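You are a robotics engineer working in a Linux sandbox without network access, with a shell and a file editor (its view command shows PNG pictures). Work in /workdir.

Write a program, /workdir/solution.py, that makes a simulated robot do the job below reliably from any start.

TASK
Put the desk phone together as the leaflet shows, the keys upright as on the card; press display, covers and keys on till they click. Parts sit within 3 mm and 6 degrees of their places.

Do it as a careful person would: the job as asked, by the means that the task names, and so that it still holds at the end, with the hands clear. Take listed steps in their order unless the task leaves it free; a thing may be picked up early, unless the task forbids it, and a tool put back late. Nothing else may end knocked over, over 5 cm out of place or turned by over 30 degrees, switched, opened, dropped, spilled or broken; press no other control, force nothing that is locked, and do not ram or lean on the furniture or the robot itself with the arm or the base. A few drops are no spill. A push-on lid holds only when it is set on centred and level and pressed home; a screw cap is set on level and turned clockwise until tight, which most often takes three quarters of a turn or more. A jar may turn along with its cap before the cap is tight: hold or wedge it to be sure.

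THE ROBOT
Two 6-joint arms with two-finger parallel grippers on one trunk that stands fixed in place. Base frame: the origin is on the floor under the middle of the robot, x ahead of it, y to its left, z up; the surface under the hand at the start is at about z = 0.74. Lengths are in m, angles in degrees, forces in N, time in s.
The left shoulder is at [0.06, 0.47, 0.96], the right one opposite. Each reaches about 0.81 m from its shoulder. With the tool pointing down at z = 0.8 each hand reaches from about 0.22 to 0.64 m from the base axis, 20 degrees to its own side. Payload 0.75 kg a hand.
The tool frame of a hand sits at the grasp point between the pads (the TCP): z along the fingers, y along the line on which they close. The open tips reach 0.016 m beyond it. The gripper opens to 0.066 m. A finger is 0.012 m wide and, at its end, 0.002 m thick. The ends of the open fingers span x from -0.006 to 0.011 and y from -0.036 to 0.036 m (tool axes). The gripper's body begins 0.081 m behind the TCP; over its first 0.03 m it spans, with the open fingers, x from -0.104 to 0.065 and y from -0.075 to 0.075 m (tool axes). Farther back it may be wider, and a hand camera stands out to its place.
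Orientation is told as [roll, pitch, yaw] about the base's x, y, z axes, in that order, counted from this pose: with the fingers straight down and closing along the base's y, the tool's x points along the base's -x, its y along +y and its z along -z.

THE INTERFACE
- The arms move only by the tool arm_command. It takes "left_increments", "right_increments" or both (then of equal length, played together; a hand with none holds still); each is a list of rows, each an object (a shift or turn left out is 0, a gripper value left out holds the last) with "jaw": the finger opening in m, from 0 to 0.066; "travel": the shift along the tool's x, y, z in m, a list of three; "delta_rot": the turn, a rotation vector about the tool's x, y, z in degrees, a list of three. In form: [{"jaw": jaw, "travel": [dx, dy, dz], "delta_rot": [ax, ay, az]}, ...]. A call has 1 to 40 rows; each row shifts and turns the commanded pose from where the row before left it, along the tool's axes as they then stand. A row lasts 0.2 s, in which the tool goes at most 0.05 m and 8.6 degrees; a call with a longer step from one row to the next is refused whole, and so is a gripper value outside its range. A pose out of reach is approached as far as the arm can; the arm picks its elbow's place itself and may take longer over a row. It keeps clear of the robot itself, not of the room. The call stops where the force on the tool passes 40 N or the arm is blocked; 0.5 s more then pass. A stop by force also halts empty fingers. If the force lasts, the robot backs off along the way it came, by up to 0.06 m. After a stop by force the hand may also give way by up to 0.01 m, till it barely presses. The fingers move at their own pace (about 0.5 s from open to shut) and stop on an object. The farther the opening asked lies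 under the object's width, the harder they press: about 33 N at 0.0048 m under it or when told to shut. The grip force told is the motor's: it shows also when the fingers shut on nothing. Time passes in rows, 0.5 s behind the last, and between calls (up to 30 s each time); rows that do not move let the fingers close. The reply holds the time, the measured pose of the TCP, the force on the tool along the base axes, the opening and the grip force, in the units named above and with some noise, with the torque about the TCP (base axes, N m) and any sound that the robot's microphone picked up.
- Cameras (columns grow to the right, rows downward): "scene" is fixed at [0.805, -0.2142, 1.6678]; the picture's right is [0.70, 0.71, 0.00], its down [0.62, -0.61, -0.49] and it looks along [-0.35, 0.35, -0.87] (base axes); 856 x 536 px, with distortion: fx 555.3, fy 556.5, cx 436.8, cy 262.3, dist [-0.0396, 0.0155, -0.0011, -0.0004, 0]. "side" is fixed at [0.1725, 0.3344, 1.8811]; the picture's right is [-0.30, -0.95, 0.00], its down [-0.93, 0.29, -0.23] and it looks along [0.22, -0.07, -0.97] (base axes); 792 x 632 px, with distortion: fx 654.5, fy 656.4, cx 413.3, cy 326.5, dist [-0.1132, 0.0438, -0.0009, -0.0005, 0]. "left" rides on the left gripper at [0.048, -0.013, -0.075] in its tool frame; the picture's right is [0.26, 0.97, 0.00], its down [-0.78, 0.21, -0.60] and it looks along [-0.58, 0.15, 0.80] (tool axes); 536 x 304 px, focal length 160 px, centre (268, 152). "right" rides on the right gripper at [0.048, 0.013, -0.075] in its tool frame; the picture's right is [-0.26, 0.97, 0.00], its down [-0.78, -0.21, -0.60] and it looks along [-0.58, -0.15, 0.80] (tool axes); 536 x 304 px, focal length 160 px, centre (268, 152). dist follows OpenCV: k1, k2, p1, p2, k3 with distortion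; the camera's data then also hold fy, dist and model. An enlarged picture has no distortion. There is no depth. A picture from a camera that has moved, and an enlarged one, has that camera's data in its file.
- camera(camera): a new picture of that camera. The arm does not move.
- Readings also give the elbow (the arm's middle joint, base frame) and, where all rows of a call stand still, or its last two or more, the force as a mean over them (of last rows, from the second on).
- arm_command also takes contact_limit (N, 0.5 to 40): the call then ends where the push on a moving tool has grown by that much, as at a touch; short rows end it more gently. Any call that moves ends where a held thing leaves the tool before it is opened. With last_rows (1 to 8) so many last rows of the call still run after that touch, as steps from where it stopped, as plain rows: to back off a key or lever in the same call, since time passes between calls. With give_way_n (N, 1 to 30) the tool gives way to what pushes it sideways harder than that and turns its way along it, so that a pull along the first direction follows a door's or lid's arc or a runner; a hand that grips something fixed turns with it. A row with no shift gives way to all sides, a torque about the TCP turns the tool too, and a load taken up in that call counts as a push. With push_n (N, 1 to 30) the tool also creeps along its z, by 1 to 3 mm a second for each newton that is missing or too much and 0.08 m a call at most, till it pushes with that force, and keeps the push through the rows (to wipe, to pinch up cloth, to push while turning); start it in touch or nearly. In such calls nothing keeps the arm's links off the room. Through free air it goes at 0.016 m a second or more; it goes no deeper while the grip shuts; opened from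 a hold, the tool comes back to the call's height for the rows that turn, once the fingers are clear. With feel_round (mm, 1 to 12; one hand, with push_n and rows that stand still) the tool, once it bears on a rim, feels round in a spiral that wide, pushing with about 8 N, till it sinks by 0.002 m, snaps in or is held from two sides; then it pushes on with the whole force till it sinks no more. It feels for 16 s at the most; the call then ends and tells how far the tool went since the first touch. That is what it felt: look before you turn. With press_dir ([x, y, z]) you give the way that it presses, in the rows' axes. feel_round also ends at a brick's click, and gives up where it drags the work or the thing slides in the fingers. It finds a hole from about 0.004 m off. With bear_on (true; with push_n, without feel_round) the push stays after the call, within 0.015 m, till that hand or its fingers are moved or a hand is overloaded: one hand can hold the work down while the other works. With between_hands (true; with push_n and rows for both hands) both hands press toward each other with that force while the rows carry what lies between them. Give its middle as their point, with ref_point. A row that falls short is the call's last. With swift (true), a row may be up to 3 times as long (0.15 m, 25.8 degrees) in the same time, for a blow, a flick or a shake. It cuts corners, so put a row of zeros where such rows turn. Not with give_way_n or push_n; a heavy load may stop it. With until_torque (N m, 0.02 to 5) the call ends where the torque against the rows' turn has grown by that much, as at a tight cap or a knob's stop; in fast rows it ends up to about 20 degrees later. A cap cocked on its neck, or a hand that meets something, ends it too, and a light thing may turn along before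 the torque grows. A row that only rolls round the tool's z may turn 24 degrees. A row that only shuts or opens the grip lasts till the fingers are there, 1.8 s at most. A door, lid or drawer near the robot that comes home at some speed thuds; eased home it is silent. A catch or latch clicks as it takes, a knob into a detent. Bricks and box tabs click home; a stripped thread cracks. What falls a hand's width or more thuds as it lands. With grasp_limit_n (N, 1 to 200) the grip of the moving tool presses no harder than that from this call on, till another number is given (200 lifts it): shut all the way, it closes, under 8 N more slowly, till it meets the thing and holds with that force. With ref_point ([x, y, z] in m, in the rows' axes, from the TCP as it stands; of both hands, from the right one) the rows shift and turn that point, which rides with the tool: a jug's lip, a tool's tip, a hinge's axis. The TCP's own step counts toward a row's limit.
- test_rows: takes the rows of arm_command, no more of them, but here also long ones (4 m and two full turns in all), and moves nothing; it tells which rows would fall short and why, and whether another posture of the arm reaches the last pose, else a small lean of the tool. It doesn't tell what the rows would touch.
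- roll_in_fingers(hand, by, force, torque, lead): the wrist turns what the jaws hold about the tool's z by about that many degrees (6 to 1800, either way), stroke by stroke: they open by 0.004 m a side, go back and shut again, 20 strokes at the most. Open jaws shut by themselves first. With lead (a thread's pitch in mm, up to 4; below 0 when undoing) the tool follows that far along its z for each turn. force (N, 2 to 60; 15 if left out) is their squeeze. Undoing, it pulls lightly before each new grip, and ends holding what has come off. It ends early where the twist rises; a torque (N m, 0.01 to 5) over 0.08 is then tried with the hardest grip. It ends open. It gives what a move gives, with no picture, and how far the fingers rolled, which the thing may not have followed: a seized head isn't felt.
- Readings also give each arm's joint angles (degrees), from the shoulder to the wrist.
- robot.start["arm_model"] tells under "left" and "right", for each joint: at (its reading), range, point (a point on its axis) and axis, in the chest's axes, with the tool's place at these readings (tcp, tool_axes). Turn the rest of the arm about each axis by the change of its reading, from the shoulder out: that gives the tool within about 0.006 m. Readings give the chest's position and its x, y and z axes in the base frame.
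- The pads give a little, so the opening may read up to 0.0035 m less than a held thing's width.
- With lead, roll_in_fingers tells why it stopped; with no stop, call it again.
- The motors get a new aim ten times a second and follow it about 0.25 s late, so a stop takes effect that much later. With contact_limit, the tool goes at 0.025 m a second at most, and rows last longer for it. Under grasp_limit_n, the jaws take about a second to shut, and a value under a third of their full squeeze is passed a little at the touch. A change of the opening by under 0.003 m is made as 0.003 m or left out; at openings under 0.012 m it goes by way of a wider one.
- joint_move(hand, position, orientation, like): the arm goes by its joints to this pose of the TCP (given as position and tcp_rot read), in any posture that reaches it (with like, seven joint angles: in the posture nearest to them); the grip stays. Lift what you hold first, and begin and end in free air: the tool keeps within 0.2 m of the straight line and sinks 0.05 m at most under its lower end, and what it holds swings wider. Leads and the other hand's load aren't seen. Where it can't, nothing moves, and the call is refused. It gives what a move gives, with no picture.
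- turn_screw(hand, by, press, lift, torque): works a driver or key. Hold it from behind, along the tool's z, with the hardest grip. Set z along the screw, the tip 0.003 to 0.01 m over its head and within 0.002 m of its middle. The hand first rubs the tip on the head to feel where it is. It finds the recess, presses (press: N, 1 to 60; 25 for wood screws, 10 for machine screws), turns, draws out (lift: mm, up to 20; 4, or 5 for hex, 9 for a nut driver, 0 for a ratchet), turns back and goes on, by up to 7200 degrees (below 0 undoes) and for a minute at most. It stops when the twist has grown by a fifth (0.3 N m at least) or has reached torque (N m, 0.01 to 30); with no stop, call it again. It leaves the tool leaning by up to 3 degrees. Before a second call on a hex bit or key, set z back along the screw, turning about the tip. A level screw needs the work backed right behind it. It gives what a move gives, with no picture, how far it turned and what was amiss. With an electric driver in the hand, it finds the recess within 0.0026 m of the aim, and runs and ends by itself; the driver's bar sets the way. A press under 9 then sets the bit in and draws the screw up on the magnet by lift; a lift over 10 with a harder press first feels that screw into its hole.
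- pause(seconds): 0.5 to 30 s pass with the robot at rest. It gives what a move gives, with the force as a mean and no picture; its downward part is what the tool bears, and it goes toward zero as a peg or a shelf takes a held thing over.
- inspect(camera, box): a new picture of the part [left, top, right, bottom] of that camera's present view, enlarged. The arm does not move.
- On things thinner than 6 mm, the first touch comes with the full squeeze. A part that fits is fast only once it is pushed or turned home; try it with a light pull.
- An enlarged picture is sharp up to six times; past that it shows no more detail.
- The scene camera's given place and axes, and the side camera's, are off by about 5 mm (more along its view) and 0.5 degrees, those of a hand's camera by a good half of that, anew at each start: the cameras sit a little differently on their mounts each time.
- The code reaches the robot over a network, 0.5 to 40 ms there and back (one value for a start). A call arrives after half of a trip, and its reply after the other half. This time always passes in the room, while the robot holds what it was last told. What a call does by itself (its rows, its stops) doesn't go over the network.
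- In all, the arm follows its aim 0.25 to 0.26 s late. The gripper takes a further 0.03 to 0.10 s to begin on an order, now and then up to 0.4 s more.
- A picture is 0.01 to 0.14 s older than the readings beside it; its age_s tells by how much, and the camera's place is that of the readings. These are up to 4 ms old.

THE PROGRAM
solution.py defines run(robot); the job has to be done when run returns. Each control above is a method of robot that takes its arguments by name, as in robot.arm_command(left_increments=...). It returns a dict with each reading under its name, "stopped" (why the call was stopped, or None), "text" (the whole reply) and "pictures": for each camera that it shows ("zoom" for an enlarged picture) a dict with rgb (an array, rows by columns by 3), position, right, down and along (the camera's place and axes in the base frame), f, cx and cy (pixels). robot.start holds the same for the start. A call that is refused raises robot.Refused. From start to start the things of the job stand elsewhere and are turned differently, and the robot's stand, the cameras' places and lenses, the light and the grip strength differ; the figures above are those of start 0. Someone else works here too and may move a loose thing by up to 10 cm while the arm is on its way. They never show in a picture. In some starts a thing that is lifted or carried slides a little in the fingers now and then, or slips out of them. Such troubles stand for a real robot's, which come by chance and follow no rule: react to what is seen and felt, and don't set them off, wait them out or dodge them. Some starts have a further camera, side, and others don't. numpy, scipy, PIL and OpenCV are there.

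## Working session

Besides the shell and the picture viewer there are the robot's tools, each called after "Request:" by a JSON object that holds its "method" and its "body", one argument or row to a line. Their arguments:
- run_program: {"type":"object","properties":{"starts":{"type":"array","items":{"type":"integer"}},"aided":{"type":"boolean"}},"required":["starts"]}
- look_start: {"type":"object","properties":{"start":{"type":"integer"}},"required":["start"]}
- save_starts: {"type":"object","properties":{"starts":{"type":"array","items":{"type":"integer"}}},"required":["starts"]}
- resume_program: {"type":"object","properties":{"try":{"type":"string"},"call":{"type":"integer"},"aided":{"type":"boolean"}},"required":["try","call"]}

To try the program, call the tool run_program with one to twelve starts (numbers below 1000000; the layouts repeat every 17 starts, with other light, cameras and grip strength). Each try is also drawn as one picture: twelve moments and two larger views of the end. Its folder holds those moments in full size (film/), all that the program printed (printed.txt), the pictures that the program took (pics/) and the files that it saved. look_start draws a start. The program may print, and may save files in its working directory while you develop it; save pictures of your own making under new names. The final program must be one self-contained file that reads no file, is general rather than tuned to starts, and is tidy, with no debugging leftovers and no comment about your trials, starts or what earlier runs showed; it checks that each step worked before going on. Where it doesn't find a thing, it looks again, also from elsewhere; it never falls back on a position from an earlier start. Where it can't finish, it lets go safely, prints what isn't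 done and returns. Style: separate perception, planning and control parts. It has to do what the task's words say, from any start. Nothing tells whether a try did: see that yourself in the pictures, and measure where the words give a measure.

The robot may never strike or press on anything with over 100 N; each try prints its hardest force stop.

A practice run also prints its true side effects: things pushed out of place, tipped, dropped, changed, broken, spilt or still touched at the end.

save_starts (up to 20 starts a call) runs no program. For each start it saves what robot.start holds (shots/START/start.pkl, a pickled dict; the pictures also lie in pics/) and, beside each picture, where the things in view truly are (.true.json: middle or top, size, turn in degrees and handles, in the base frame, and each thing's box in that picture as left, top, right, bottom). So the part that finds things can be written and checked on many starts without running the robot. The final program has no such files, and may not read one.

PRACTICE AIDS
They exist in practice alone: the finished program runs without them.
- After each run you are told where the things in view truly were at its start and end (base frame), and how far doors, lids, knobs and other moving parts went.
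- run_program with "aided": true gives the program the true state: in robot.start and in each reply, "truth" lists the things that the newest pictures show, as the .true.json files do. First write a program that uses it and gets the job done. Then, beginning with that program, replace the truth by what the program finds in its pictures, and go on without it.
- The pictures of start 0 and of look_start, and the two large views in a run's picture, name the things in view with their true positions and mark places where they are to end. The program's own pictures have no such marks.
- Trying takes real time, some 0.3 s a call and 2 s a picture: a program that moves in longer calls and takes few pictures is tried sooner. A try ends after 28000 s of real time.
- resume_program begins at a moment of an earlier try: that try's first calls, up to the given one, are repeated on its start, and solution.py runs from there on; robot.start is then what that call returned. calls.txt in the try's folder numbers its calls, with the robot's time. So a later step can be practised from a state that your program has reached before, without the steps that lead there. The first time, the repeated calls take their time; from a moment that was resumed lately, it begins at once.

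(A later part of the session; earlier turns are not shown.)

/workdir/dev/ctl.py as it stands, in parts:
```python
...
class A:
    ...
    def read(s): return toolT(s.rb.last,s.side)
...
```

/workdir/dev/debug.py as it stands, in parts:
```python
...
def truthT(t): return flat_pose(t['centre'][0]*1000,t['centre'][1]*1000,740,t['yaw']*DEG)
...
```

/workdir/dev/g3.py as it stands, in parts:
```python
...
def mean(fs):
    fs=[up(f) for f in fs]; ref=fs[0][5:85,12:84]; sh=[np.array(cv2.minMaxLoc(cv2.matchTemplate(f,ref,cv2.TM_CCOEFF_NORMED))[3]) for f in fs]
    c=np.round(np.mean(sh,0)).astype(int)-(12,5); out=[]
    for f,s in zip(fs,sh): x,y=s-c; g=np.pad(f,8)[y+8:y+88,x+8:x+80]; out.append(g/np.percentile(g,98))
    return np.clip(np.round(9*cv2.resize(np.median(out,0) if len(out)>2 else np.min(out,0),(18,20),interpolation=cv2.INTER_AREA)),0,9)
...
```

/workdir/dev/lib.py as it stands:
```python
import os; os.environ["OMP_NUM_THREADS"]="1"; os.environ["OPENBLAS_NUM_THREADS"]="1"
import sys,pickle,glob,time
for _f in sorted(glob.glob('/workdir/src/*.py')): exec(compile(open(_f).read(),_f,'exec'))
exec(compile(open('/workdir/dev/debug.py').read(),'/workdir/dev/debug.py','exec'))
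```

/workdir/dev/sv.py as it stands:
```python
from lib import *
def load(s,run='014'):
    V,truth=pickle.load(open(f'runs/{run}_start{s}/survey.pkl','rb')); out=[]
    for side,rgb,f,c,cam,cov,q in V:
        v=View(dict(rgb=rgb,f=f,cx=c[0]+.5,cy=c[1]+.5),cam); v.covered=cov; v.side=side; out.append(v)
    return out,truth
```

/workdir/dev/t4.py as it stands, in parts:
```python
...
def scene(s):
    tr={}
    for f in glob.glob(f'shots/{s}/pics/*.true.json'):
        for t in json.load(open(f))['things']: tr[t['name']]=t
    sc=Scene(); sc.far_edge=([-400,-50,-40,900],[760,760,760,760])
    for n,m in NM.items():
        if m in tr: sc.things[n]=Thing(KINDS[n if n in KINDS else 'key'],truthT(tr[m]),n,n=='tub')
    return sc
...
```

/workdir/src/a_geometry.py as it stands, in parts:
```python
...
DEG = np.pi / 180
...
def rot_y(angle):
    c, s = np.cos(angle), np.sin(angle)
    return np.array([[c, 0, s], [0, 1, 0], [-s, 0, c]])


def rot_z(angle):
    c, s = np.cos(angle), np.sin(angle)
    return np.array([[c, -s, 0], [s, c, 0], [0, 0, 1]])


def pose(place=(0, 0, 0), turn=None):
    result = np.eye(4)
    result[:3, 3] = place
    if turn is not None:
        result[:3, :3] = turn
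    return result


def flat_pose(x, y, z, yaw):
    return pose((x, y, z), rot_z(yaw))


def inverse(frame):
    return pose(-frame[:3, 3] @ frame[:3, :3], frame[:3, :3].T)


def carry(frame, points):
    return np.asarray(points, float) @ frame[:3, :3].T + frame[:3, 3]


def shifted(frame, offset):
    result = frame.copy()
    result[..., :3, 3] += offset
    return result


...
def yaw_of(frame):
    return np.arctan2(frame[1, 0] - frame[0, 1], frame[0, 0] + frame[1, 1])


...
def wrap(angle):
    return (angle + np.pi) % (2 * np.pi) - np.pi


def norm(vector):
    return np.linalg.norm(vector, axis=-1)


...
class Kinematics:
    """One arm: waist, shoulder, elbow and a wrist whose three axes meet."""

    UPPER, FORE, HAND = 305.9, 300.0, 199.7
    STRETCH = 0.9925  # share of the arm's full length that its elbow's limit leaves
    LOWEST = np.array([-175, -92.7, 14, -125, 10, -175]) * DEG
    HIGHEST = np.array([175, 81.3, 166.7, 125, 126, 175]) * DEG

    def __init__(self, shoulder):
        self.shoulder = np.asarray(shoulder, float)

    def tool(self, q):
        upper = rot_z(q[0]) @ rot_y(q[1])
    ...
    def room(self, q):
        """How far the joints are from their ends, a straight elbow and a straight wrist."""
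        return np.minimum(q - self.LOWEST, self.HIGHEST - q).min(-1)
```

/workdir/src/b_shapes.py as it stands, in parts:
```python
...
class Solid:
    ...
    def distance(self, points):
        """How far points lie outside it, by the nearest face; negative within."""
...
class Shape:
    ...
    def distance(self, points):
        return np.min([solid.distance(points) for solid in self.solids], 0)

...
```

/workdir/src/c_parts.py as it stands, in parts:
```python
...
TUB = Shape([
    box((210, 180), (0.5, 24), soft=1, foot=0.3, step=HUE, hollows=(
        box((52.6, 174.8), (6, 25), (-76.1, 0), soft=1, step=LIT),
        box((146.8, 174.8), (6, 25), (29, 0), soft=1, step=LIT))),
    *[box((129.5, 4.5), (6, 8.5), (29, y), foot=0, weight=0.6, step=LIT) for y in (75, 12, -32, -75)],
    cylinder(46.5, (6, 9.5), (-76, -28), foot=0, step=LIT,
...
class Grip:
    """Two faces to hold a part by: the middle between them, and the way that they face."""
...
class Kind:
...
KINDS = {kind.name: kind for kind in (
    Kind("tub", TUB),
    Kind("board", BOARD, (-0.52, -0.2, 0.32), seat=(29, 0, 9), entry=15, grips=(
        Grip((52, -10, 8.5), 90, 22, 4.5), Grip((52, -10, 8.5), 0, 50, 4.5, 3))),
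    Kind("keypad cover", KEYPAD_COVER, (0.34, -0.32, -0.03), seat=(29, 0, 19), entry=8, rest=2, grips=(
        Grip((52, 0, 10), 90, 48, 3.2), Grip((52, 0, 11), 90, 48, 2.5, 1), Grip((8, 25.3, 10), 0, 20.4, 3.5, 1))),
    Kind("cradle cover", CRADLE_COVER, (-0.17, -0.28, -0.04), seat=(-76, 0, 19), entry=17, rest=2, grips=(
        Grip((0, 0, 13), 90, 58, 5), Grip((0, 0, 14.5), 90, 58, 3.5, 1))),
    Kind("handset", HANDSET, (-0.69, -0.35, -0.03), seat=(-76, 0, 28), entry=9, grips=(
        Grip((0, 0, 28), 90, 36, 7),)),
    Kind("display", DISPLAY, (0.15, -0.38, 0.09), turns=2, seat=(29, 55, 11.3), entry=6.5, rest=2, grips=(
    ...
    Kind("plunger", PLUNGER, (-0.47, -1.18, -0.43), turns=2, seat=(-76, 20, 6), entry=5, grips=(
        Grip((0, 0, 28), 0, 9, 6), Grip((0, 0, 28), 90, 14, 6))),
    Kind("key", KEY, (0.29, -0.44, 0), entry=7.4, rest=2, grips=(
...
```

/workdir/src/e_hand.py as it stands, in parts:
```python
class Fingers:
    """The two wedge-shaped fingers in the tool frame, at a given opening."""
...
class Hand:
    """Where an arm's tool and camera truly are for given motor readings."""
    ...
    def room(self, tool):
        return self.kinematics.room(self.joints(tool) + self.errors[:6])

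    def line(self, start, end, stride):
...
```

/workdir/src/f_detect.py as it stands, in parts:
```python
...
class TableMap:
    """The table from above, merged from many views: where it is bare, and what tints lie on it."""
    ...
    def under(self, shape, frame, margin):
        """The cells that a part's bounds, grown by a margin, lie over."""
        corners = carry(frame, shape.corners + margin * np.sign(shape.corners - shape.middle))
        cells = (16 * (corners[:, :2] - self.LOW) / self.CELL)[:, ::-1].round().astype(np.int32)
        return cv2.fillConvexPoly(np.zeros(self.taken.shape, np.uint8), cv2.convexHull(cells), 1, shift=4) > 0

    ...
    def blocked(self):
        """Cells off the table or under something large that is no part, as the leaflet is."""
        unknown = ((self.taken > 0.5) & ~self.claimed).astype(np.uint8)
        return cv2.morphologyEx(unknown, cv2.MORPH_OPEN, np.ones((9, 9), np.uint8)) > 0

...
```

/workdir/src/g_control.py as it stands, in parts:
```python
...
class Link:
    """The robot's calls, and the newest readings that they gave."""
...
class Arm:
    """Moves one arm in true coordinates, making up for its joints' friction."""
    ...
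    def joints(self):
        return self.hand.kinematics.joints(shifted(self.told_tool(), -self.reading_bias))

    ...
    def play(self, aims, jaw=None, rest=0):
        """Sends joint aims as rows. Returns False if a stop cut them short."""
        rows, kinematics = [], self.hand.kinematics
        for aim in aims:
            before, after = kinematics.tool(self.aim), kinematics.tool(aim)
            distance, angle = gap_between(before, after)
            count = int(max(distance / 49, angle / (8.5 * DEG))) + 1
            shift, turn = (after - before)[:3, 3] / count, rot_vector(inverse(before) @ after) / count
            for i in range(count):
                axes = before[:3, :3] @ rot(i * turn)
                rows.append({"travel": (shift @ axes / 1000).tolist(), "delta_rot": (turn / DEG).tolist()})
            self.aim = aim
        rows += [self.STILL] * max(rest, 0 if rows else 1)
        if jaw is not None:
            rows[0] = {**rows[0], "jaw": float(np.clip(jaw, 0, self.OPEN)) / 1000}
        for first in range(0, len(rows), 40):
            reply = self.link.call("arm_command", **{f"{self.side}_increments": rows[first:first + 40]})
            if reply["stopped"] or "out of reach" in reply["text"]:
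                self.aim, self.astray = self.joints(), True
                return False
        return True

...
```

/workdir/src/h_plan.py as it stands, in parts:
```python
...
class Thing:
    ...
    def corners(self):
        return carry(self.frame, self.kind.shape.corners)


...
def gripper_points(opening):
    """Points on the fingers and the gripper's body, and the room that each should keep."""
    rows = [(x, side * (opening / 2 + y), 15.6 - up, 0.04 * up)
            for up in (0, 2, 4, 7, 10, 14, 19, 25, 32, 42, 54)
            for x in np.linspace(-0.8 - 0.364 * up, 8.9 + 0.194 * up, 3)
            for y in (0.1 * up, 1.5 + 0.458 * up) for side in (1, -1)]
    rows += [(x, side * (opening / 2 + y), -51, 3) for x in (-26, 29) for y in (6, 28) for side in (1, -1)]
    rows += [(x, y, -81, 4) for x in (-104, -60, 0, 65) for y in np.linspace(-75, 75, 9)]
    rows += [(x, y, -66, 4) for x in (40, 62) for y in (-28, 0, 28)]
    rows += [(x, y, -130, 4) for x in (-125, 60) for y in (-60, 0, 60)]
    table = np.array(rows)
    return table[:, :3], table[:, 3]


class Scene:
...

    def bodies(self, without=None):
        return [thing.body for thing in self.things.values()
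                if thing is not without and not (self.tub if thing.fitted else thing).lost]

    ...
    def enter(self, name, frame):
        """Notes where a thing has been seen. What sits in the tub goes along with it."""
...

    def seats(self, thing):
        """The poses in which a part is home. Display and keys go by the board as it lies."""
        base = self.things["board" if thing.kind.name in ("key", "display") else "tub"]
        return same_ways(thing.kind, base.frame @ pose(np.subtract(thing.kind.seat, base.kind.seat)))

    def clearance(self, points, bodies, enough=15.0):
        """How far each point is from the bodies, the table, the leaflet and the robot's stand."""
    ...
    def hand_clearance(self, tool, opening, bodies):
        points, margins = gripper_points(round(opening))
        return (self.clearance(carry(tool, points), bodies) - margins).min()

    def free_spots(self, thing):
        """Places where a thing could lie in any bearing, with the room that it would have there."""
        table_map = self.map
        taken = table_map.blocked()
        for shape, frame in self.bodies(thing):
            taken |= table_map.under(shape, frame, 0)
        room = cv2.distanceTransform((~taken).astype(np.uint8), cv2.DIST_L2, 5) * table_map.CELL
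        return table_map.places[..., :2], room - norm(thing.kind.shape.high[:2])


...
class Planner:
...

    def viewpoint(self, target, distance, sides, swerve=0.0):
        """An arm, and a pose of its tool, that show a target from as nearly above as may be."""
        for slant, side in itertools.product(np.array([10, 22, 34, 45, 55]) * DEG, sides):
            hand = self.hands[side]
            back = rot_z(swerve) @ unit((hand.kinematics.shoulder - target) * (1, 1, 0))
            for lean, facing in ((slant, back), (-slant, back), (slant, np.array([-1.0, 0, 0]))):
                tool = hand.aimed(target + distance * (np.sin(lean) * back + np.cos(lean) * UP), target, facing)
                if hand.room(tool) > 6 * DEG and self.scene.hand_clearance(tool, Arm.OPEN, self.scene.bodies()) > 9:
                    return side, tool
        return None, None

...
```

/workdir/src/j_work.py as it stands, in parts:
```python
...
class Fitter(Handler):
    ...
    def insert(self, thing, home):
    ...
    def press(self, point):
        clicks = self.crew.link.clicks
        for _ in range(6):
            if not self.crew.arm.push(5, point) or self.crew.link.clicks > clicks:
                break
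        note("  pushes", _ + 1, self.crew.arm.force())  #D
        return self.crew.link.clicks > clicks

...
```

View /workdir/view/t.jpg

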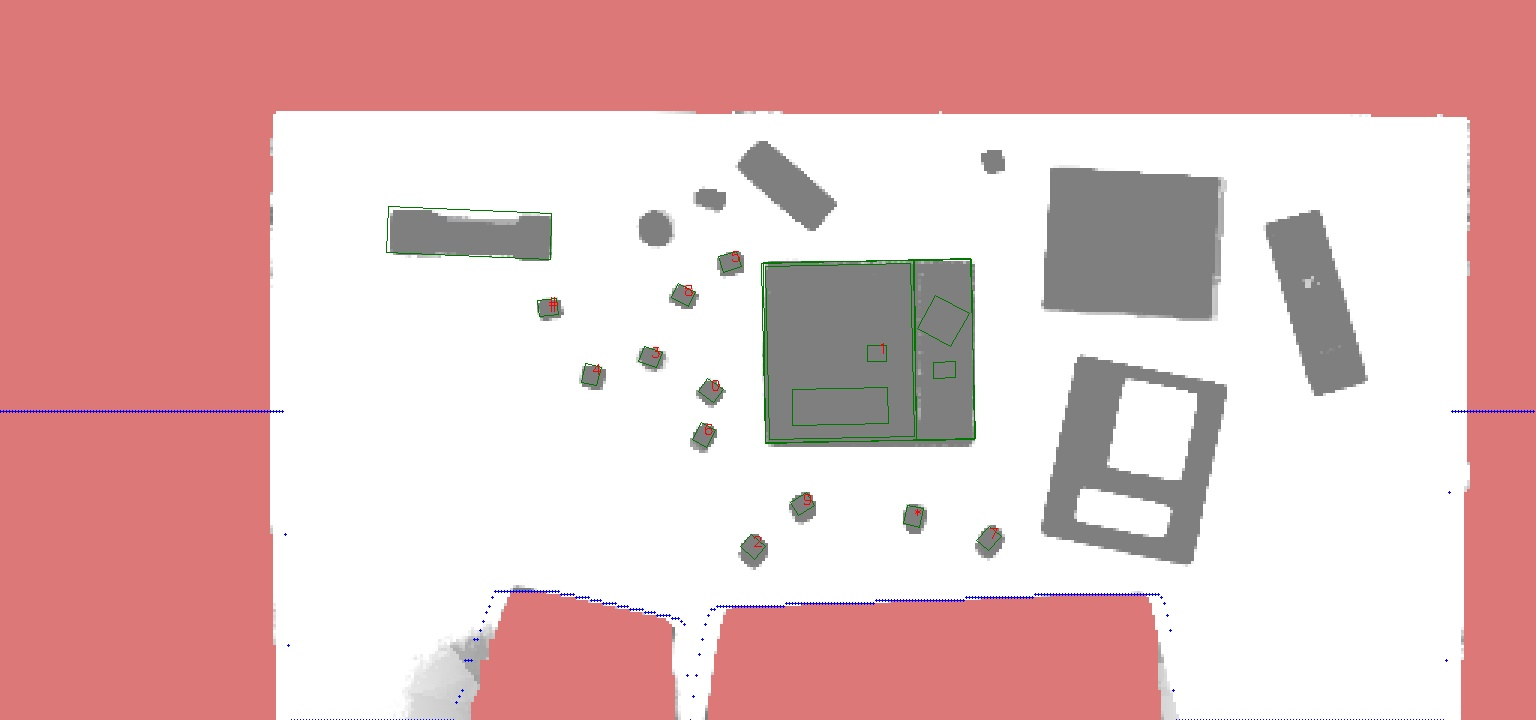

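```bash
cd /workdir; python3 - <<'E'
s=open('dev/t4.py').read()
s=s.replace("sc.things[n]=Thing(KINDS[n if n in KINDS else 'key'],truthT(tr[m]),n,n=='tub')","sc.things[n].frame=truthT(tr[m]); sc.things[n].lost=False")
open('dev/t4.py','w').write(s)
E
cat > dev/t5.py <<'E'
from t4 import *
H={k:Hand(k) for k in('left','right')}
for s in range(17):
    sc=scene(s); out=[]
    tub=sc.tub.frame; out.append('tub %s %.0f'%(tub[:2,3].round(),yaw_of(tub)/DEG))
    for n in ('board','cradle cover','display'):
        p=carry(tub,np.add(PARTS[n].seat,PARTS[n].grips[0].place))[:2]-(60,470); out.append('%s %.0f'%(n[:4],norm(p)))
    for n,t in sc.things.items():
        if t.lost or n=='tub': continue
        p=carry(t.frame,t.kind.grips[0].place)[:2]; d,side=min((norm(p-h.kinematics.shoulder[:2]),k) for k,h in H.items()); v=p-H[side].kinematics.shoulder[:2]
        if d>630 or d<300: out.append('| %s %s%.0f rel %.0f'%(n,side[0],d,wrap(2*(yaw_of(t.frame)+np.pi/2-np.arctan2(v[1],v[0])))/2/DEG))
    print(s,*out)
E
python3 dev/t5.py
```

```text
0 tub [445. 200.] -90 boar 514 crad 431 disp 532 | board l280 rel 24 | speaker l298 rel -73 | key 3 l653 rel -61
1 tub [445. 250.] -90 boar 481 crad 411 disp 506 | key 8 l664 rel -74
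2 tub [501. 171.] -89 boar 576 crad 493 disp 595 | handset r631 rel 26 | plunger r692 rel 23 | key 1 l662 rel 39 | key 7 r662 rel -83
3 tub [471. 194.] -89 boar 538 crad 456 disp 557 | key 3 l651 rel -85 | key 8 l665 rel -61 | key # r678 rel 27
4 tub [436. 286.] 2 boar 496 crad 353 disp 423 | board l263 rel -0 | handset l692 rel -52 | speaker l263 rel -44
5 tub [428. 218.] -87 boar 492 crad 404 disp 507 | plunger l278 rel -61 | key 3 l693 rel -66 | key 0 l638 rel -61 | key # l297 rel 62
6 tub [465. 248.] 0 boar 539 crad 397 disp 465 | board l259 rel 8 | speaker l280 rel 67 | key 1 r726 rel -30 | key 7 r633 rel 18 | key 8 r642 rel 56
7 tub [494.  63.] -89 boar 648 crad 545 disp 655 | key 5 l714 rel 89 | key * r294 rel 41 | key 0 r658 rel -41
8 tub [502. 171.] -90 boar 575 crad 495 disp 595 | plunger l734 rel -15 | key 1 l709 rel -19 | key 3 l687 rel -66 | key 5 r634 rel 14
9 tub [450. 207.] -90 boar 513 crad 433 disp 532 | board l282 rel 27 | cradle cover l263 rel 88 | handset l691 rel -64
10 tub [457.  78.] -94 boar 607 crad 512 disp 619 | cradle cover l293 rel 33 | key * r694 rel 41
11 tub [479. 127.] -86 boar 593 crad 492 disp 602 | key 5 r700 rel 69
12 tub [555. 265.] 93 boar 516 crad 573 disp 474 | plunger l268 rel 5 | key 3 r680 rel 90 | key 5 l660 rel -25 | key # l635 rel 83
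13 tub [510. 315.] -88 boar 502 crad 454 disp 538 | key 1 l634 rel 60 | key 3 l638 rel -61 | key # l643 rel 63
14 tub [495. 250.] -90 boar 521 crad 458 disp 550 | key 1 l265 rel -50 | key 7 l633 rel 58
15 tub [587. 164.] -168 boar 545 crad 668 disp 628 | key # r661 rel 8
16 tub [503. 321.] -86 boar 496 crad 444 disp 529 | speaker l285 rel -38 | key * l678 rel -28 | key 0 l698 rel -88
```

```bash
cd /workdir; python3 - <<'E'
p='/workdir/src/h_plan.py'; s=open(p).read()
a=s.index('    def free_spots'); b=s.index('    def viewpoint')
s=s[:a]+'''    def free_room(self, thing):
        """For each cell of the map, how far it is from anything but that thing."""
        taken = self.map.blocked()
        for shape, frame in self.bodies(thing):
            taken |= self.map.under(shape, frame, 0)
        return cv2.distanceTransform((~taken).astype(np.uint8), cv2.DIST_L2, 5) * self.map.CELL


def same_ways(kind, frame):
    return [frame @ pose(turn=rot_z(2 * np.pi * i / kind.turns)) for i in range(kind.turns)]


@dataclass(eq=False)
class Grasp:
    tool: np.ndarray  # the tool's pose in the part's frame
    width: float
    span: float  # the least opening that goes round the part
    cost: float = 0.0

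    @property
    def askew(self):
        return self.span > self.width


@functools.cache
def grasps_for(shape, grips, askew):
    """The ways to hold a part, the fingers leaning within the gripped faces; best first.

    Fingers that stand askew to the faces reach farther, but only serve to fetch the part.
    """
    leans = (-50, -43, -36, -28) if askew else (0, -10, 10, -20, 20, -28, 28, -36, 36, -43, -50)
    grasps = []
    for grip, flip, lean, skew in itertools.product(grips, (0, 180), leans, (-40, -28, -15, 15, 28, 40) if askew else (0,)):
        turn = rot_z((grip.facing + flip + skew) * DEG) @ FINGERS_DOWN @ rot_y(lean * DEG)
        tool = pose(grip.place + turn @ (grip.overlap * UP - Fingers.TIP), turn)
        for span in np.arange(grip.width + 1, Arm.OPEN - 6, 1.5) if askew else (grip.width,):
            points, margins = gripper_points(round(span + 4))
            if (shape.distance(carry(tool, points)) - margins).min() > 0.5:
                grasps.append(Grasp(tool, grip.width, span, grip.cost + (lean / 18) ** 2 + abs(skew) / 2))
                break
    return sorted(grasps, key=lambda grasp: grasp.cost)


@dataclass
class Plan:
    """A hand takes a part that lies at `start` by a grasp, and leaves it at `end`."""
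    cost: float
    side: str = None
    grasp: Grasp = None
    start: np.ndarray = None
    end: np.ndarray = None
    home: bool = False


class Planner:
    """Chooses grasps, places to set things down, places to look from and ways through the air."""

    RELAY_COST = 4.0

    def __init__(self, scene, hands):
        self.scene, self.hands = scene, hands

    def pose_cost(self, side, thing, grasp, frame, play):
        """How awkward it is to hold a part at a pose, with that much play for each finger."""
        tool = frame @ grasp.tool
        room = self.hands[side].room(tool) / DEG
        if room < 3:
            return np.inf
        others = self.scene.hand_clearance(tool, min(grasp.span + 2 * play, Arm.OPEN), self.scene.bodies(thing))
        return 40 / room + 6 / (others + 1.5) if others > -0.5 else np.inf

    def best_way(self, side, thing, grasp, frames, play):
        return min(((self.pose_cost(side, thing, grasp, frame, play), frame) for frame in frames),
                   key=lambda pair: pair[0], default=(np.inf, None))

    def options(self, thing, frames, play, askew=False):
        """A plan for each hand and grasp that can hold a part at one of the poses; best first."""
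        found = []
        for side, grasp in itertools.product(self.hands, grasps_for(thing.kind.shape, thing.kind.grips, askew)):
            cost, frame = self.best_way(side, thing, grasp, frames, play)
            if cost < np.inf:
                found.append(Plan(cost + grasp.cost, side, grasp, frame, frame))
        return sorted(found, key=lambda plan: plan.cost)

    def direct(self, thing, frame, endings):
        """The best plan that takes a part from a pose straight to its seat."""
        best = Plan(np.inf)
        for ending in endings:
            if ending.cost + 1 < best.cost:
                more, start = self.best_way(ending.side, thing, ending.grasp, same_ways(thing.kind, frame), 3)
                if ending.cost + more < best.cost:
                    best = replace(ending, cost=ending.cost + more, start=start, home=True)
        return best

    def spots(self, thing, sides, count):
        """Poses in which a part could lie clear of all else, within easy reach of the given arms."""
        table_map, shape = self.scene.map, thing.kind.shape
        places, room = table_map.places[..., :2], self.scene.free_room(thing)
        reach = np.max([norm(places - self.hands[side].kinematics.shoulder[:2]) for side in sides], 0)
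        worth = (np.minimum(room - norm(shape.high[:2]), 35) - 0.25 * np.maximum(reach - 540, 0)
                 - 0.02 * norm(places - thing.frame[:2, 3]) - 0.5 * np.maximum(300 - places[..., 0], 0))
        worth[room < shape.high[:2].min() + 6] = -np.inf
        frames = []
        while count and worth.max() > -np.inf:
            spot, count = places[np.unravel_index(worth.argmax(), worth.shape)], count - 1
            worth[norm(places - spot) < 60] = -np.inf
            turned = [flat_pose(*spot, TABLE, yaw * 30 * DEG) for yaw in range(12 // thing.kind.turns)]
            frames += [frame for frame in turned if room[table_map.under(shape, frame, 0)].min() > 6]
        return frames

    def plan(self, thing):
        """Takes a part to its seat, or else to a spot from which it can be taken there."""
        endings = self.options(thing, self.scene.seats(thing), 1.5)
        best = self.direct(thing, thing.frame, endings)
        if not endings or best.cost < endings[0].cost + self.RELAY_COST + 6:
            return best
        ways = same_ways(thing.kind, thing.frame)
        starts = self.options(thing, ways, 3)
        if not starts or starts[0].cost > 16:
            starts = sorted(starts + self.options(thing, ways, 3, askew=True), key=lambda plan: plan.cost)
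        for side in self.hands:
            mine = [start for start in starts if start.side == side][:4]
            for end in self.spots(thing, {side, endings[0].side}, 5) if mine else ():
                onward = self.direct(thing, end, endings[:8]).cost + self.RELAY_COST
                for start in mine:
                    if onward + start.cost < best.cost:
                        more, way = self.best_way(side, thing, start.grasp, same_ways(thing.kind, end), 3)
                        if onward + start.cost + more < best.cost:
                            best = replace(start, cost=onward + start.cost + more, end=way)
        return best

    def resting_place(self, side, thing, grasp):
        """A pose on the table at which a hand can leave the part that it holds, if there is one."""
        frames = [way for frame in self.spots(thing, [side], 6) for way in same_ways(thing.kind, frame)]
        cost, frame = self.best_way(side, thing, grasp, frames, 3)
        return frame if cost < np.inf else None

    def opening(self, thing, grasp, frame, least):
        """The widest useful opening of the fingers round a part at a pose."""
        for play in (9, 7, 5, 4, 3, 2):
            opening = min(grasp.span + 2 * play, Arm.OPEN)
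            bodies = [*self.scene.bodies(thing), (thing.kind.shape, frame)]
            if play > least and self.scene.hand_clearance(frame @ grasp.tool, opening, bodies) > 1 + play / 4:
                return opening
        return min(grasp.span + 2 * least, Arm.OPEN)

    def pressing(self, point, working):
        """An arm, and a pose of its tool with the fingertips on a point."""
        choices = []
        for side, lean, yaw in itertools.product(self.hands, (0, -15, -28, -40), (0, -25, 25)):
            hand = self.hands[side]
            x, y, _ = point - hand.kinematics.shoulder
            turn = rot_z(np.arctan2(y, x) + yaw * DEG) @ FINGERS_DOWN @ rot_y(lean * DEG)
            tool = pose(point - turn @ Fingers.TIP + 5 * abs(np.sin(lean * DEG)) * UP, turn)
            awkward = 40 * DEG / max(hand.room(tool), 1e-3) + (lean / 18) ** 2 + abs(yaw) / 50 + 2 * (side != working)
            choices.append((awkward, side, tool))
        return min(choices, key=lambda choice: choice[0])[1:]

'''+s[b:]
s=s.replace('''    def seats(self, thing):
        """The poses in which a part is home. Display and keys go by the board as it lies."""
        base = self.things["board" if thing.kind.name in ("key", "display") else "tub"]
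''','''    def base(self, thing):
        """What a part sits on: the board has some play in the tub."""
        return self.things["board" if thing.kind.name in ("key", "display") else "tub"]

    def seats(self, thing):
        """The poses in which a part is home."""
        base = self.base(thing)
''')
open(p,'w').write(s)
p='/workdir/src/c_parts.py'; s=open(p).read()
s=s.replace("Grip((52, -10, 8.5), 90, 22, 4.5), Grip((52, -10, 8.5), 0, 50, 4.5, 3)))","Grip((52, -10, 8.5), 90, 22, 4.5), Grip((52, -10, 10), 90, 22, 3, 2), Grip((52, -10, 8.5), 0, 50, 4.5, 3)))")
s=s.replace("Grip((52, 0, 10), 90, 48, 3.2), Grip((52, 0, 11), 90, 48, 2.5, 1), Grip((8, 25.3, 10), 0, 20.4, 3.5, 1))),","Grip((52, 0, 10), 90, 48, 3.2), Grip((52, 0, 11), 90, 48, 2.5, 1), Grip((52, -30, 11), 90, 48, 2.5, 3))),")
s=s.replace("Grip((0, 0, 13), 90, 58, 5), Grip((0, 0, 14.5), 90, 58, 3.5, 1))),","Grip((0, 0, 13), 90, 58, 5), *[Grip((0, y, 14.5), 90, 58, 3.5, 1 + abs(y) / 10) for y in (0, -25, 25)])),")
s=s.replace("Grip((0, 0, 28), 90, 36, 7),)),","*[Grip((0, y, 28), 90, 36, 7, abs(y) / 10) for y in (0, -25, 20)],)),")
open(p,'w').write(s)
E
cat > dev/t3.py <<'E'
from t4 import *
for s in [int(a) for a in sys.argv[1:]] or range(17):
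    sc=scene(s); sc.far_edge=([0],[max(t.corners[:,0].max() for t in sc.things.values() if not t.lost)+35])
    m=TableMap([]); x,y=m.places[...,0],m.places[...,1]; m.taken[:]=(x<230)|(x>np.interp(y,*sc.far_edge))|(y<-350)|(y>800); sc.map=m
    P=Planner(sc,{k:Hand(k) for k in('left','right')}); out=[]; t0=time.time()
    for n in Job.ORDER:
        t=sc.things[n]; txt=n.replace('key ','').replace(' cover','')[:4]+':'; worst=0
        if t.lost: t.frame=sc.seats(t)[0]; t.lost=False; t.fitted=True; continue
        for i in range(3):
            p=P.plan(t); worst=max(worst,p.cost)
            if p.side is None: txt+='NONE'; t.frame=sc.seats(t)[0]; break
            txt+='%s%.0f%s/%.0f'%(p.side[0],np.arcsin(p.grasp.tool[2,0])/DEG,'K'*bool(p.grasp.askew),p.cost); t.frame=p.end
            if p.home: break
            txt+='>'
        t.fitted=True
        if worst>12: out.append(txt)
    print(s,'%.0fs'%(time.time()-t0),' '.join(out),flush=True)
E
python3 dev/t3.py
```

```text
0 5s 1:r10/15>l0/6 3:l28/12 hand:r10/14>l10/5
1 5s #:r20/17>l0/6 hand:r-10/13>l0/4
2 6s plun:r-43/22>l0/4 keyp:l0/13 1:l36/17 7:r-28/20>l0/6 8:r0/15>l10/7 0:l28/13 hand:r20/15>l0/4
3 7s keyp:l-28K/31>l0/6 5:r-20/17>l0/6 8:l28/14 #:r-36/25>l0/6 hand:r10/13>l10/5
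4 5s 8:l36/13 hand:r-43K/31>l0/4
5 6s 3:l-43/24 7:l28/15 hand:r0/12>l10/4
6 6s disp:r10/15>l0/5 1:r-50K/48>l0/5 3:r10/15>l0/6 7:r20/17>l0/6 0:r-20/17>l0/6
7 3s boar:l-36/19 disp:l36/17 keyp:l-28/17 3:r28/15 5:NONE 8:r28/12 0:r-36/18 hand:r0/12>l10/4
8 4s plun:NONE 1:NONE 3:l-36/26>l0/7 5:r20/19>l0/7 hand:r10/12>l-10/4
9 5s disp:r10/15>l0/6 1:r10/16>l0/6 7:l28/12 *:r10/15>l0/6 hand:l-43K/40>l0/3
10 8s boar:l10/13 keyp:l10/22>l20/9 1:r10/15>l10/7 3:r36/18 5:r28/12 7:r10/15>l0/6 *:r-43K/35>l0/6 hand:NONE
11 8s keyp:l-10/14 1:l-20/15 3:r-10/17>l-10/8 5:r-43/29>l-10/7 8:r10/17>l0/7 *:r20/17>l0/6 0:r20/17>l0/6
12 6s keyp:l-28K/38>l0/6 3:r-36/22>l0/6 5:l-28/24>l-10/7 8:r0/16>l10/8 *:l28/14 #:l-20/12 hand:r0/13>l10/5
13 3s keyp:l10/13 hand:r20/14>l0/3
14 5s 3:l-20/12 #:l36/15 hand:r-10/13>l0/4
15 10s plun:l-50/24 crad:l0/29>l-43/21 keyp:l0/15 3:r0/16>l10/8 5:r10/17>l10/8 7:l36/14 8:r-10/16>l10/8 *:r-20/18>l10/7 0:r10/16>l10/7 #:l-43/19 hand:r0/25>l36/17
16 6s *:l36/17 0:l-43/18 hand:r-10/13>l0/4
```

```bash
cd /workdir; cat > dev/t6.py <<'E'
from t4 import *
def why(P,t,frames,play,askew=False,top=3):
    sc=P.scene; R=[]
    for side in P.hands:
        for g in grasps_for(t.kind.shape,t.kind.grips,askew):
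            for f in frames:
                tool=f@g.tool; room=P.hands[side].room(tool)/DEG
                if room<-1 : continue
                pts,mg=gripper_points(round(min(g.span+2*play,66))); c=sc.clearance(carry(tool,pts),sc.bodies(t))-mg; i=c.argmin(); w=carry(tool,pts[i:i+1])
                who=min([(sc.clearance(w,[])[0],'room')]+[(o.kind.shape.distance(carry(inverse(o.frame),w))[0],n) for n,o in sc.things.items() if o is not t and not o.lost])[1]
                q=P.hands[side].joints(tool); j=np.minimum(q-Kinematics.LOWEST,Kinematics.HIGHEST-q).argmin()
                R.append((min(room-3,3*(c[i]+.5)),'%s w%g lean %.0f c%.0f room %.1f(j%d) clear %.1f %s %s'%(side[0],g.width,np.arcsin(g.tool[2,0])/DEG,g.cost,room,j,c[i],who,pts[i].round())))
    for r in sorted(R,reverse=True)[:top]: print('    ',r[1])
if __name__=='__main__':
  for s,n in((3,'keypad cover'),(12,'keypad cover'),(10,'keypad cover'),(7,'key 5'),(8,'plunger'),(8,'key 1'),(10,'handset'),(15,'cradle cover')):
    sc=scene(s); sc.far_edge=([0],[max(t.corners[:,0].max() for t in sc.things.values() if not t.lost)+35]); P=Planner(sc,{k:Hand(k) for k in('left','right')})
    for m in Job.ORDER:
        if m==n: break
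        t=sc.things[m]; t.frame=sc.seats(t)[0]; t.lost=False; t.fitted=True
    t=sc.things[n]; print(s,n,t.frame[:2,3],'pick'); why(P,t,same_ways(t.kind,t.frame),3)
    if 'cover' in n or n=='handset': print('  seat'); why(P,t,sc.seats(t),1.5,top=2)
E
python3 dev/t6.py
```

```text
3 keypad cover [622. 435.] pick
  seat
     l w48 lean 0 c3 room 24.1(j1) clear 3.2 tub [ -1. -26.  16.]
     l w48 lean 0 c3 room 23.0(j1) clear 3.2 tub [-1. 26. 16.]
12 keypad cover [630. 525.] pick
  seat
     l w48 lean 0 c3 room 20.5(j1) clear 3.2 tub [ -1. -26.  16.]
     l w48 lean 0 c1 room 26.1(j1) clear 3.2 tub [ -1. -26.  16.]
10 keypad cover [589. 375.] pick
     l w48 lean -20 c2 room 8.2(j1) clear 6.7 room [ 9. 27. 16.]
     l w48 lean 20 c2 room 8.2(j1) clear 6.7 room [-1. 27. 16.]
     l w48 lean 10 c1 room 7.8(j1) clear 7.4 room [-1. 27. 16.]
  seat
     r w48 lean 10 c3 room 12.5(j1) clear 2.4 tub [ -1. -26.  16.]
     l w48 lean 10 c3 room 13.5(j1) clear 2.4 tub [ -1. -26.  16.]
7 key 5 [679. 114.] pick
     l w16 lean -36 c5 room -0.4(j1) clear 1.3 cradle cover [ 62. -28. -66.]
     l w16 lean -36 c4 room -0.8(j1) clear 0.2 cradle cover [ 62. -28. -66.]
     l w16 lean -43 c6 room 4.4(j1) clear -3.9 cradle cover [ 62. -28. -66.]
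8 plunger [682.  80.] pick
     l w14 lean -50 c8 room 0.6(j1) clear 5.3 tub [ 62. -28. -66.]
     l w14 lean -50 c8 room 0.6(j1) clear 5.3 tub [ 62. -28. -66.]
     l w14 lean 0 c0 room -0.4(j1) clear 11.0 room [-104.  -75.  -81.]
8 key 1 [638.  60.] pick
     l w19 lean -43 c7 room 3.7(j1) clear -5.6 keypad cover [ 62.   0. -66.]
     l w19 lean -43 c6 room 3.3(j1) clear -7.2 keypad cover [ 62.   0. -66.]
     l w19 lean 36 c5 room 0.7(j1) clear -10.6 display [-104.    0.  -81.]
10 handset [ 363. -288.] pick
     r w36 lean 28 c4 room 39.2(j1) clear 11.0 room [-104.  -75.  -81.]
     r w36 lean 28 c2 room 37.9(j1) clear 11.0 room [-104.  -75.  -81.]
     r w36 lean 20 c4 room 39.8(j1) clear 11.0 room [-104.  -75.  -81.]
  seat
     l w36 lean 10 c3 room 36.3(j1) clear 11.0 cradle cover [-1. 20. 16.]
     l w36 lean -10 c3 room 35.5(j1) clear 11.0 cradle cover [ 9. 20. 16.]
15 cradle cover [417. 595.] pick
     l w58 lean 10 c4 room 40.1(j4) clear 9.9 room [-1. 32. 16.]
     l w58 lean 10 c1 room 37.3(j1) clear 9.9 room [-1. 32. 16.]
     l w58 lean 10 c4 room 34.0(j1) clear 9.9 room [-1. 32. 16.]
  seat
     l w58 lean -50 c11 room 4.6(j1) clear 3.3 tub [  9. -30.  16.]
     l w58 lean -43 c9 room 4.5(j1) clear 3.4 tub [  9. -30.  16.]
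```

```bash
cd /workdir; python3 - <<'E'
import pickle
d=pickle.load(open('shots/8/start.pkl','rb')); m=d['arm_model']['left']
for j in m['joints']: print(j)
print({k:v for k,v in m.items() if k!='joints'})
E
cat dev/reach.py | head -20
```

```text
import pickle, json, glob, numpy as np
for s in range(17):
    th={}
    for f in glob.glob(f'shots/{s}/pics/*.true.json'):
        for t in json.load(open(f))['things']: th[t['name']]=t
    d=lambda t,sg:np.hypot(t['centre'][0]-.06,t['centre'][1]-sg*.47)
    o=' '.join(f"{n.split()[-1][:4] if 'cover' not in n else n[:4]}:{d(t,1):.2f}"+(f"/{d(t,-1):.2f}" if d(t,1)>.6 else '') for n,t in th.items() if 'keycap' not in n)
    k=sorted((d(t,1),d(t,-1)) for n,t in th.items() if 'keycap' in n)
    print(s,o,'| keys',' '.join(f'{a:.2f}'+(f'/{b:.2f}' if a>.6 else '') for a,b in k))
for s in (0,5):
    m=pickle.load(open(f'shots/{s}/start.pkl','rb'))['arm_model']
    for side in m:
        P=np.array(m[side]['point']); 
        print(side,np.linalg.norm(P[3]-P[1]),np.linalg.norm(P[5]-P[3]),np.linalg.norm(np.array(m[side]['tcp'])-P[5]), m[side]['at'], np.degrees(np.arctan2(np.hypot(*(P[3]-P[1])[:2]),(P[3]-P[1])[2])), np.degrees(np.arctan2(np.hypot(*(P[5]-P[3])[:2]),(P[5]-P[3])[2])), np.degrees(np.arctan2(*(P[5]-P[1])[[1,0]])))Traceback (most recent call last):
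  File "<stdin>", line 3, in <module>
KeyError: 'joints'
```

```bash
cd /workdir; python3 - <<'E'
import pickle,numpy as np
np.set_printoptions(precision=4,suppress=True,linewidth=200)
d=pickle.load(open('shots/8/start.pkl','rb')); m=d['arm_model']['left']
print(m['at'],m['range']); print(np.array(m['point']))
import sys; sys.path.insert(0,'dev')
from lib import *
class R: start=d
a=Arm(Link(R),'left'); print(a.joints()/DEG)
E
```

```text
[41.29, 10.17, 0.0, 82.24, 0.0, 88.36, 41.16] [[-175.0, 175.0], [-104.0, 70.0], [0.0, 0.0], [2.0, 178.0], [-175.0, 175.0], [-105.0, 126.0], [-175.0, 175.0]]
[[ 0.06    0.47   -0.048 ]
 [ 0.06    0.47    0.    ]
 [ 0.06    0.47    0.    ]
 [ 0.1439  0.3964  0.2848]
 [ 0.294   0.2645  0.2763]
 [ 0.3691  0.1986  0.2721]
 [ 0.368   0.1995  0.1674]]
[-41.3  21.5  70.8   0.   88.4 -41.2]
```

```bash
cd /workdir; python3 - <<'E'
p='/workdir/src/e_hand.py'; s=open(p).read()
s=s.replace('''        return self.kinematics.room(self.joints(tool) + self.errors[:6])
''','''        """How far the joints are from their ends at a pose, and the elbow from being straight."""
        q = self.joints(tool)
        return np.minimum(self.kinematics.room(q), q[..., 2] + self.errors[2] - 16.5 * DEG)
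''')
open(p,'w').write(s)
p='/workdir/src/a_geometry.py'; s=open(p).read()
s=s.replace('''        """How far the joints are from their ends, a straight elbow and a straight wrist."""
''','')
s=s.replace("# share of the arm's full length that its elbow's limit leaves","# share of the arm's full length that it is stretched to at most")
open(p,'w').write(s)
p='/workdir/src/g_control.py'; s=open(p).read()
s=s.replace('''        for aim in aims:
            before, after''','''        for aim in aims:
            aim = np.minimum(aim, kinematics.HIGHEST - 0.1 * DEG)
            before, after''')
open(p,'w').write(s)
p='/workdir/src/h_plan.py'; s=open(p).read()
s=s.replace("rows += [(x, y, -66, 4) for x in (40, 62) for y in (-28, 0, 28)]","rows += [(x, y, -72, 3) for x in (40, 56) for y in (-24, 0, 24)]")
s=s.replace('''    def pose_cost(self, side, thing, grasp, frame, play):
        """How awkward it is to hold a part at a pose, with that much play for each finger."""
        tool = frame @ grasp.tool
        room = self.hands[side].room(tool) / DEG
        if room < 3:
            return np.inf
        others = self.scene.hand_clearance(tool, min(grasp.span + 2 * play, Arm.OPEN), self.scene.bodies(thing))
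        return 40 / room + 6 / (others + 1.5) if others > -0.5 else np.inf

    def best_way(self, side, thing, grasp, frames, play):
        return min(((self.pose_cost(side, thing, grasp, frame, play), frame) for frame in frames),''','''    def reach_cost(self, side, tool, seated):
        """How near the arm's limits a pose is. At a seat it needs some room to press."""
        room = self.hands[side].room(tool) / DEG - (3.2 if seated else 0)
        return np.where(room > 0.3, 40 / (np.abs(room) + 2.5), np.inf)

    def pose_cost(self, side, thing, grasp, frame, seated):
        """How awkward it is to hold a part at a pose, and to open the fingers there."""
        tool = frame @ grasp.tool
        cost = self.reach_cost(side, tool, seated)
        if cost == np.inf:
            return np.inf
        opening = min(grasp.span + (3 if seated else 6), Arm.OPEN)
        clear = self.scene.hand_clearance(tool, opening, self.scene.bodies(thing))
        return cost + 6 / (clear + 1.5) if clear > -0.5 else np.inf

    def best_way(self, side, thing, grasp, frames, seated=False):
        return min(((self.pose_cost(side, thing, grasp, frame, seated), frame) for frame in frames),''')
s=s.replace("def options(self, thing, frames, play, askew=False):","def options(self, thing, frames, seated=False, askew=False):").replace("self.best_way(side, thing, grasp, frames, play)","self.best_way(side, thing, grasp, frames, seated)")
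s=s.replace("same_ways(thing.kind, frame), 3)","same_ways(thing.kind, frame))").replace("self.scene.seats(thing), 1.5)","self.scene.seats(thing), seated=True)").replace("self.options(thing, ways, 3)","self.options(thing, ways)").replace("ways, 3, askew","ways, askew").replace("same_ways(thing.kind, end), 3)","same_ways(thing.kind, end))").replace("grasp, frames, 3)","grasp, frames)")
s=s.replace('''        worth = (np.minimum(room - norm(shape.high[:2]), 35) - 0.25 * np.maximum(reach - 540, 0)
                 - 0.02 * norm(places - thing.frame[:2, 3]) - 0.5 * np.maximum(300 - places[..., 0], 0))
        worth[room < shape.high[:2].min() + 6] = -np.inf''','''        worth = (np.minimum(room - shape.high[:2].min(), 40) - 0.3 * np.maximum(reach - 530, 0)
                 - 0.02 * norm(places - thing.frame[:2, 3]) - 0.4 * np.maximum(300 - places[..., 0], 0))
        worth[room < shape.high[:2].min() + 6] = -np.inf''')
s=s.replace("{side, endings[0].side}, 5)","{side, endings[0].side}, 7)")
s=s.replace('''    def resting_place(''','''    def seat_costs(self, tub):
        """How awkward to reach the seats that are still empty would be, with the tub at a pose."""
        costs = []
        for thing in self.scene.things.values():
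            if not thing.fitted:
                grasps = grasps_for(thing.kind.shape, thing.kind.grips, False)
                tools = tub @ pose(thing.kind.seat) @ np.array([grasp.tool for grasp in grasps])
                reach = np.min([self.reach_cost(side, tools, True) for side in self.hands], 0)
                costs.append(min((reach + [grasp.cost for grasp in grasps]).min(), 40))
        return np.array(costs)

    def tub_shift(self):
        """A plan to slide the tub a little, if some of its seats are hard to reach where it stands."""
        tub, costs = self.scene.tub, self.seat_costs(self.scene.tub.frame)
        if costs.max() < 9:
            return None
        room, ends = self.scene.free_room(tub), []
        for x, y, yaw in itertools.product(range(-42, 43, 14), range(-42, 43, 14), (0, -12, 12, -24, 24)):
            way = [shifted(tub.first, (share * x, share * y, 0)) @ pose(turn=rot_z(share * yaw * DEG)) for share in (1, 0.5)]
            if np.hypot(x, y) < 45 and all(room[self.scene.map.under(TUB, frame, 0)].min() > 3 for frame in way):
                after = self.seat_costs(way[0])
                ends.append((after.max() + after.mean() + np.hypot(x, y) / 40 + abs(yaw) / 24, way[0]))
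        starts = self.options(tub, [tub.frame])
        for cost, end in sorted(ends, key=lambda pair: pair[0]):
            for start in starts if cost < costs.max() + costs.mean() - 1.5 else ():
                if self.reach_cost(start.side, end @ start.grasp.tool, False) < 6:
                    return replace(start, end=end)
        return None

    def resting_place(''')
s=s.replace('''    def bodies(self, without=None):
        return [thing.body for thing in self.things.values()
                if thing is not without and not (self.tub if thing.fitted else thing).lost]''','''    def bodies(self, without=None):
        return [thing.body for thing in self.things.values()
                if thing is not without and not (self.tub if thing.fitted else thing).lost]''')
s=s.replace('''        taken = self.map.blocked()
        for shape, frame in self.bodies(thing):
            taken |= self.map.under(shape, frame, 0)
''','''        taken = self.map.blocked()
        for other in self.things.values():
            if other is not thing and (other is self.tub or not other.fitted):
                taken |= self.map.under(*other.body, 0)
''')
s=s.replace("tub.first","tub.frame")
open(p,'w').write(s)
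p='/workdir/src/c_parts.py'; s=open(p).read()
s=s.replace('Kind("tub", TUB),','Kind("tub", TUB, grips=(\n        *[Grip((-47.1, y, 20), 90, 5.4, 4, abs(y) / 30) for y in (0, -60, 60)],\n        *[Grip((-76, y, 20), 0, 2.6, 4, 3) for y in (-88.7, 88.7)])),')
s=s.replace("Grip((52, 0, 10), 90, 48, 3.2), Grip((52, 0, 11), 90, 48, 2.5, 1), Grip((52, -30, 11), 90, 48, 2.5, 3))),","Grip((52, 0, 10), 90, 48, 3.2), Grip((52, 0, 11), 90, 48, 2.5, 1), Grip((52, -30, 11), 90, 48, 2.5, 3),\n        Grip((0, 25.3, 10), 0, 20.6, 3.5, 1))),")
s=s.replace("Grip((0, 0, 28), 0, 9, 6), Grip((0, 0, 28), 90, 14, 6))),","Grip((0, 0, 28), 0, 9, 6), Grip((0, 0, 28), 90, 14, 6), Grip((0, 0, 31), 0, 9, 3, 3), Grip((0, 0, 31), 90, 14, 4, 3))),")
open(p,'w').write(s)
s=open('/workdir/dev/t3.py').read()
s=s.replace("        t=sc.things[n]; txt","""        if n in('board','display','cradle cover') and not any('TUB' in o for o in out):
            for t in sc.things.values():
                if t.frame is None: t.frame=flat_pose(0,0,740,0)
            c=P.seat_costs(sc.tub.frame).max(); p=P.tub_shift()
            if p: out.append('TUB@%s %.0f>%.0f %s'%(n,c,P.seat_costs(p.end).max(),off(p.end,p.start))); sc.enter('tub',p.end)
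            elif c>9: out.append('tub stuck %.0f'%c)
        t=sc.things[n]; txt""").replace("worst>12","worst>17")
open('/workdir/dev/t3.py','w').write(s)
E
python3 dev/t3.py
```

```text
0 6s 
1 6s 
2 7s plun:r-43/21>l0/4 7:r-28/19>l0/6
3 7s #:r-36/22>l0/7
4 4s hand:r-36K/28>l0/3
5 4s 3:l-36/19
6 6s 1:r-50K/37>l0/5
7 6s TUB@board 12>5 [-0.2 -14.0 0.0|0.0 0.0 24.0] boar:l20/20 keyp:NONE 3:r0/17>l20/9 5:l-43/27>l10/8 8:r10/18>l-10/8
8 6s plun:l-50/25 1:l-43K/32>l0/6 3:l-36/23>l0/7 5:r20/18>l0/7
9 6s hand:l-43K/37>l0/3
10 8s keyp:l0/19>l20/9 3:r10/18>l10/8 *:r-43K/32>l0/6
11 9s 5:r-43/25>l-10/7
12 6s keyp:l0/17>l0/6 3:r-36/21>l0/6 5:l-28/22>l-10/7
13 4s 
14 4s 
15 13s TUB@board 20>5 [38.2 -22.4 0.0|0.0 0.0 12.0] #:l-43/17
16 7s 
```

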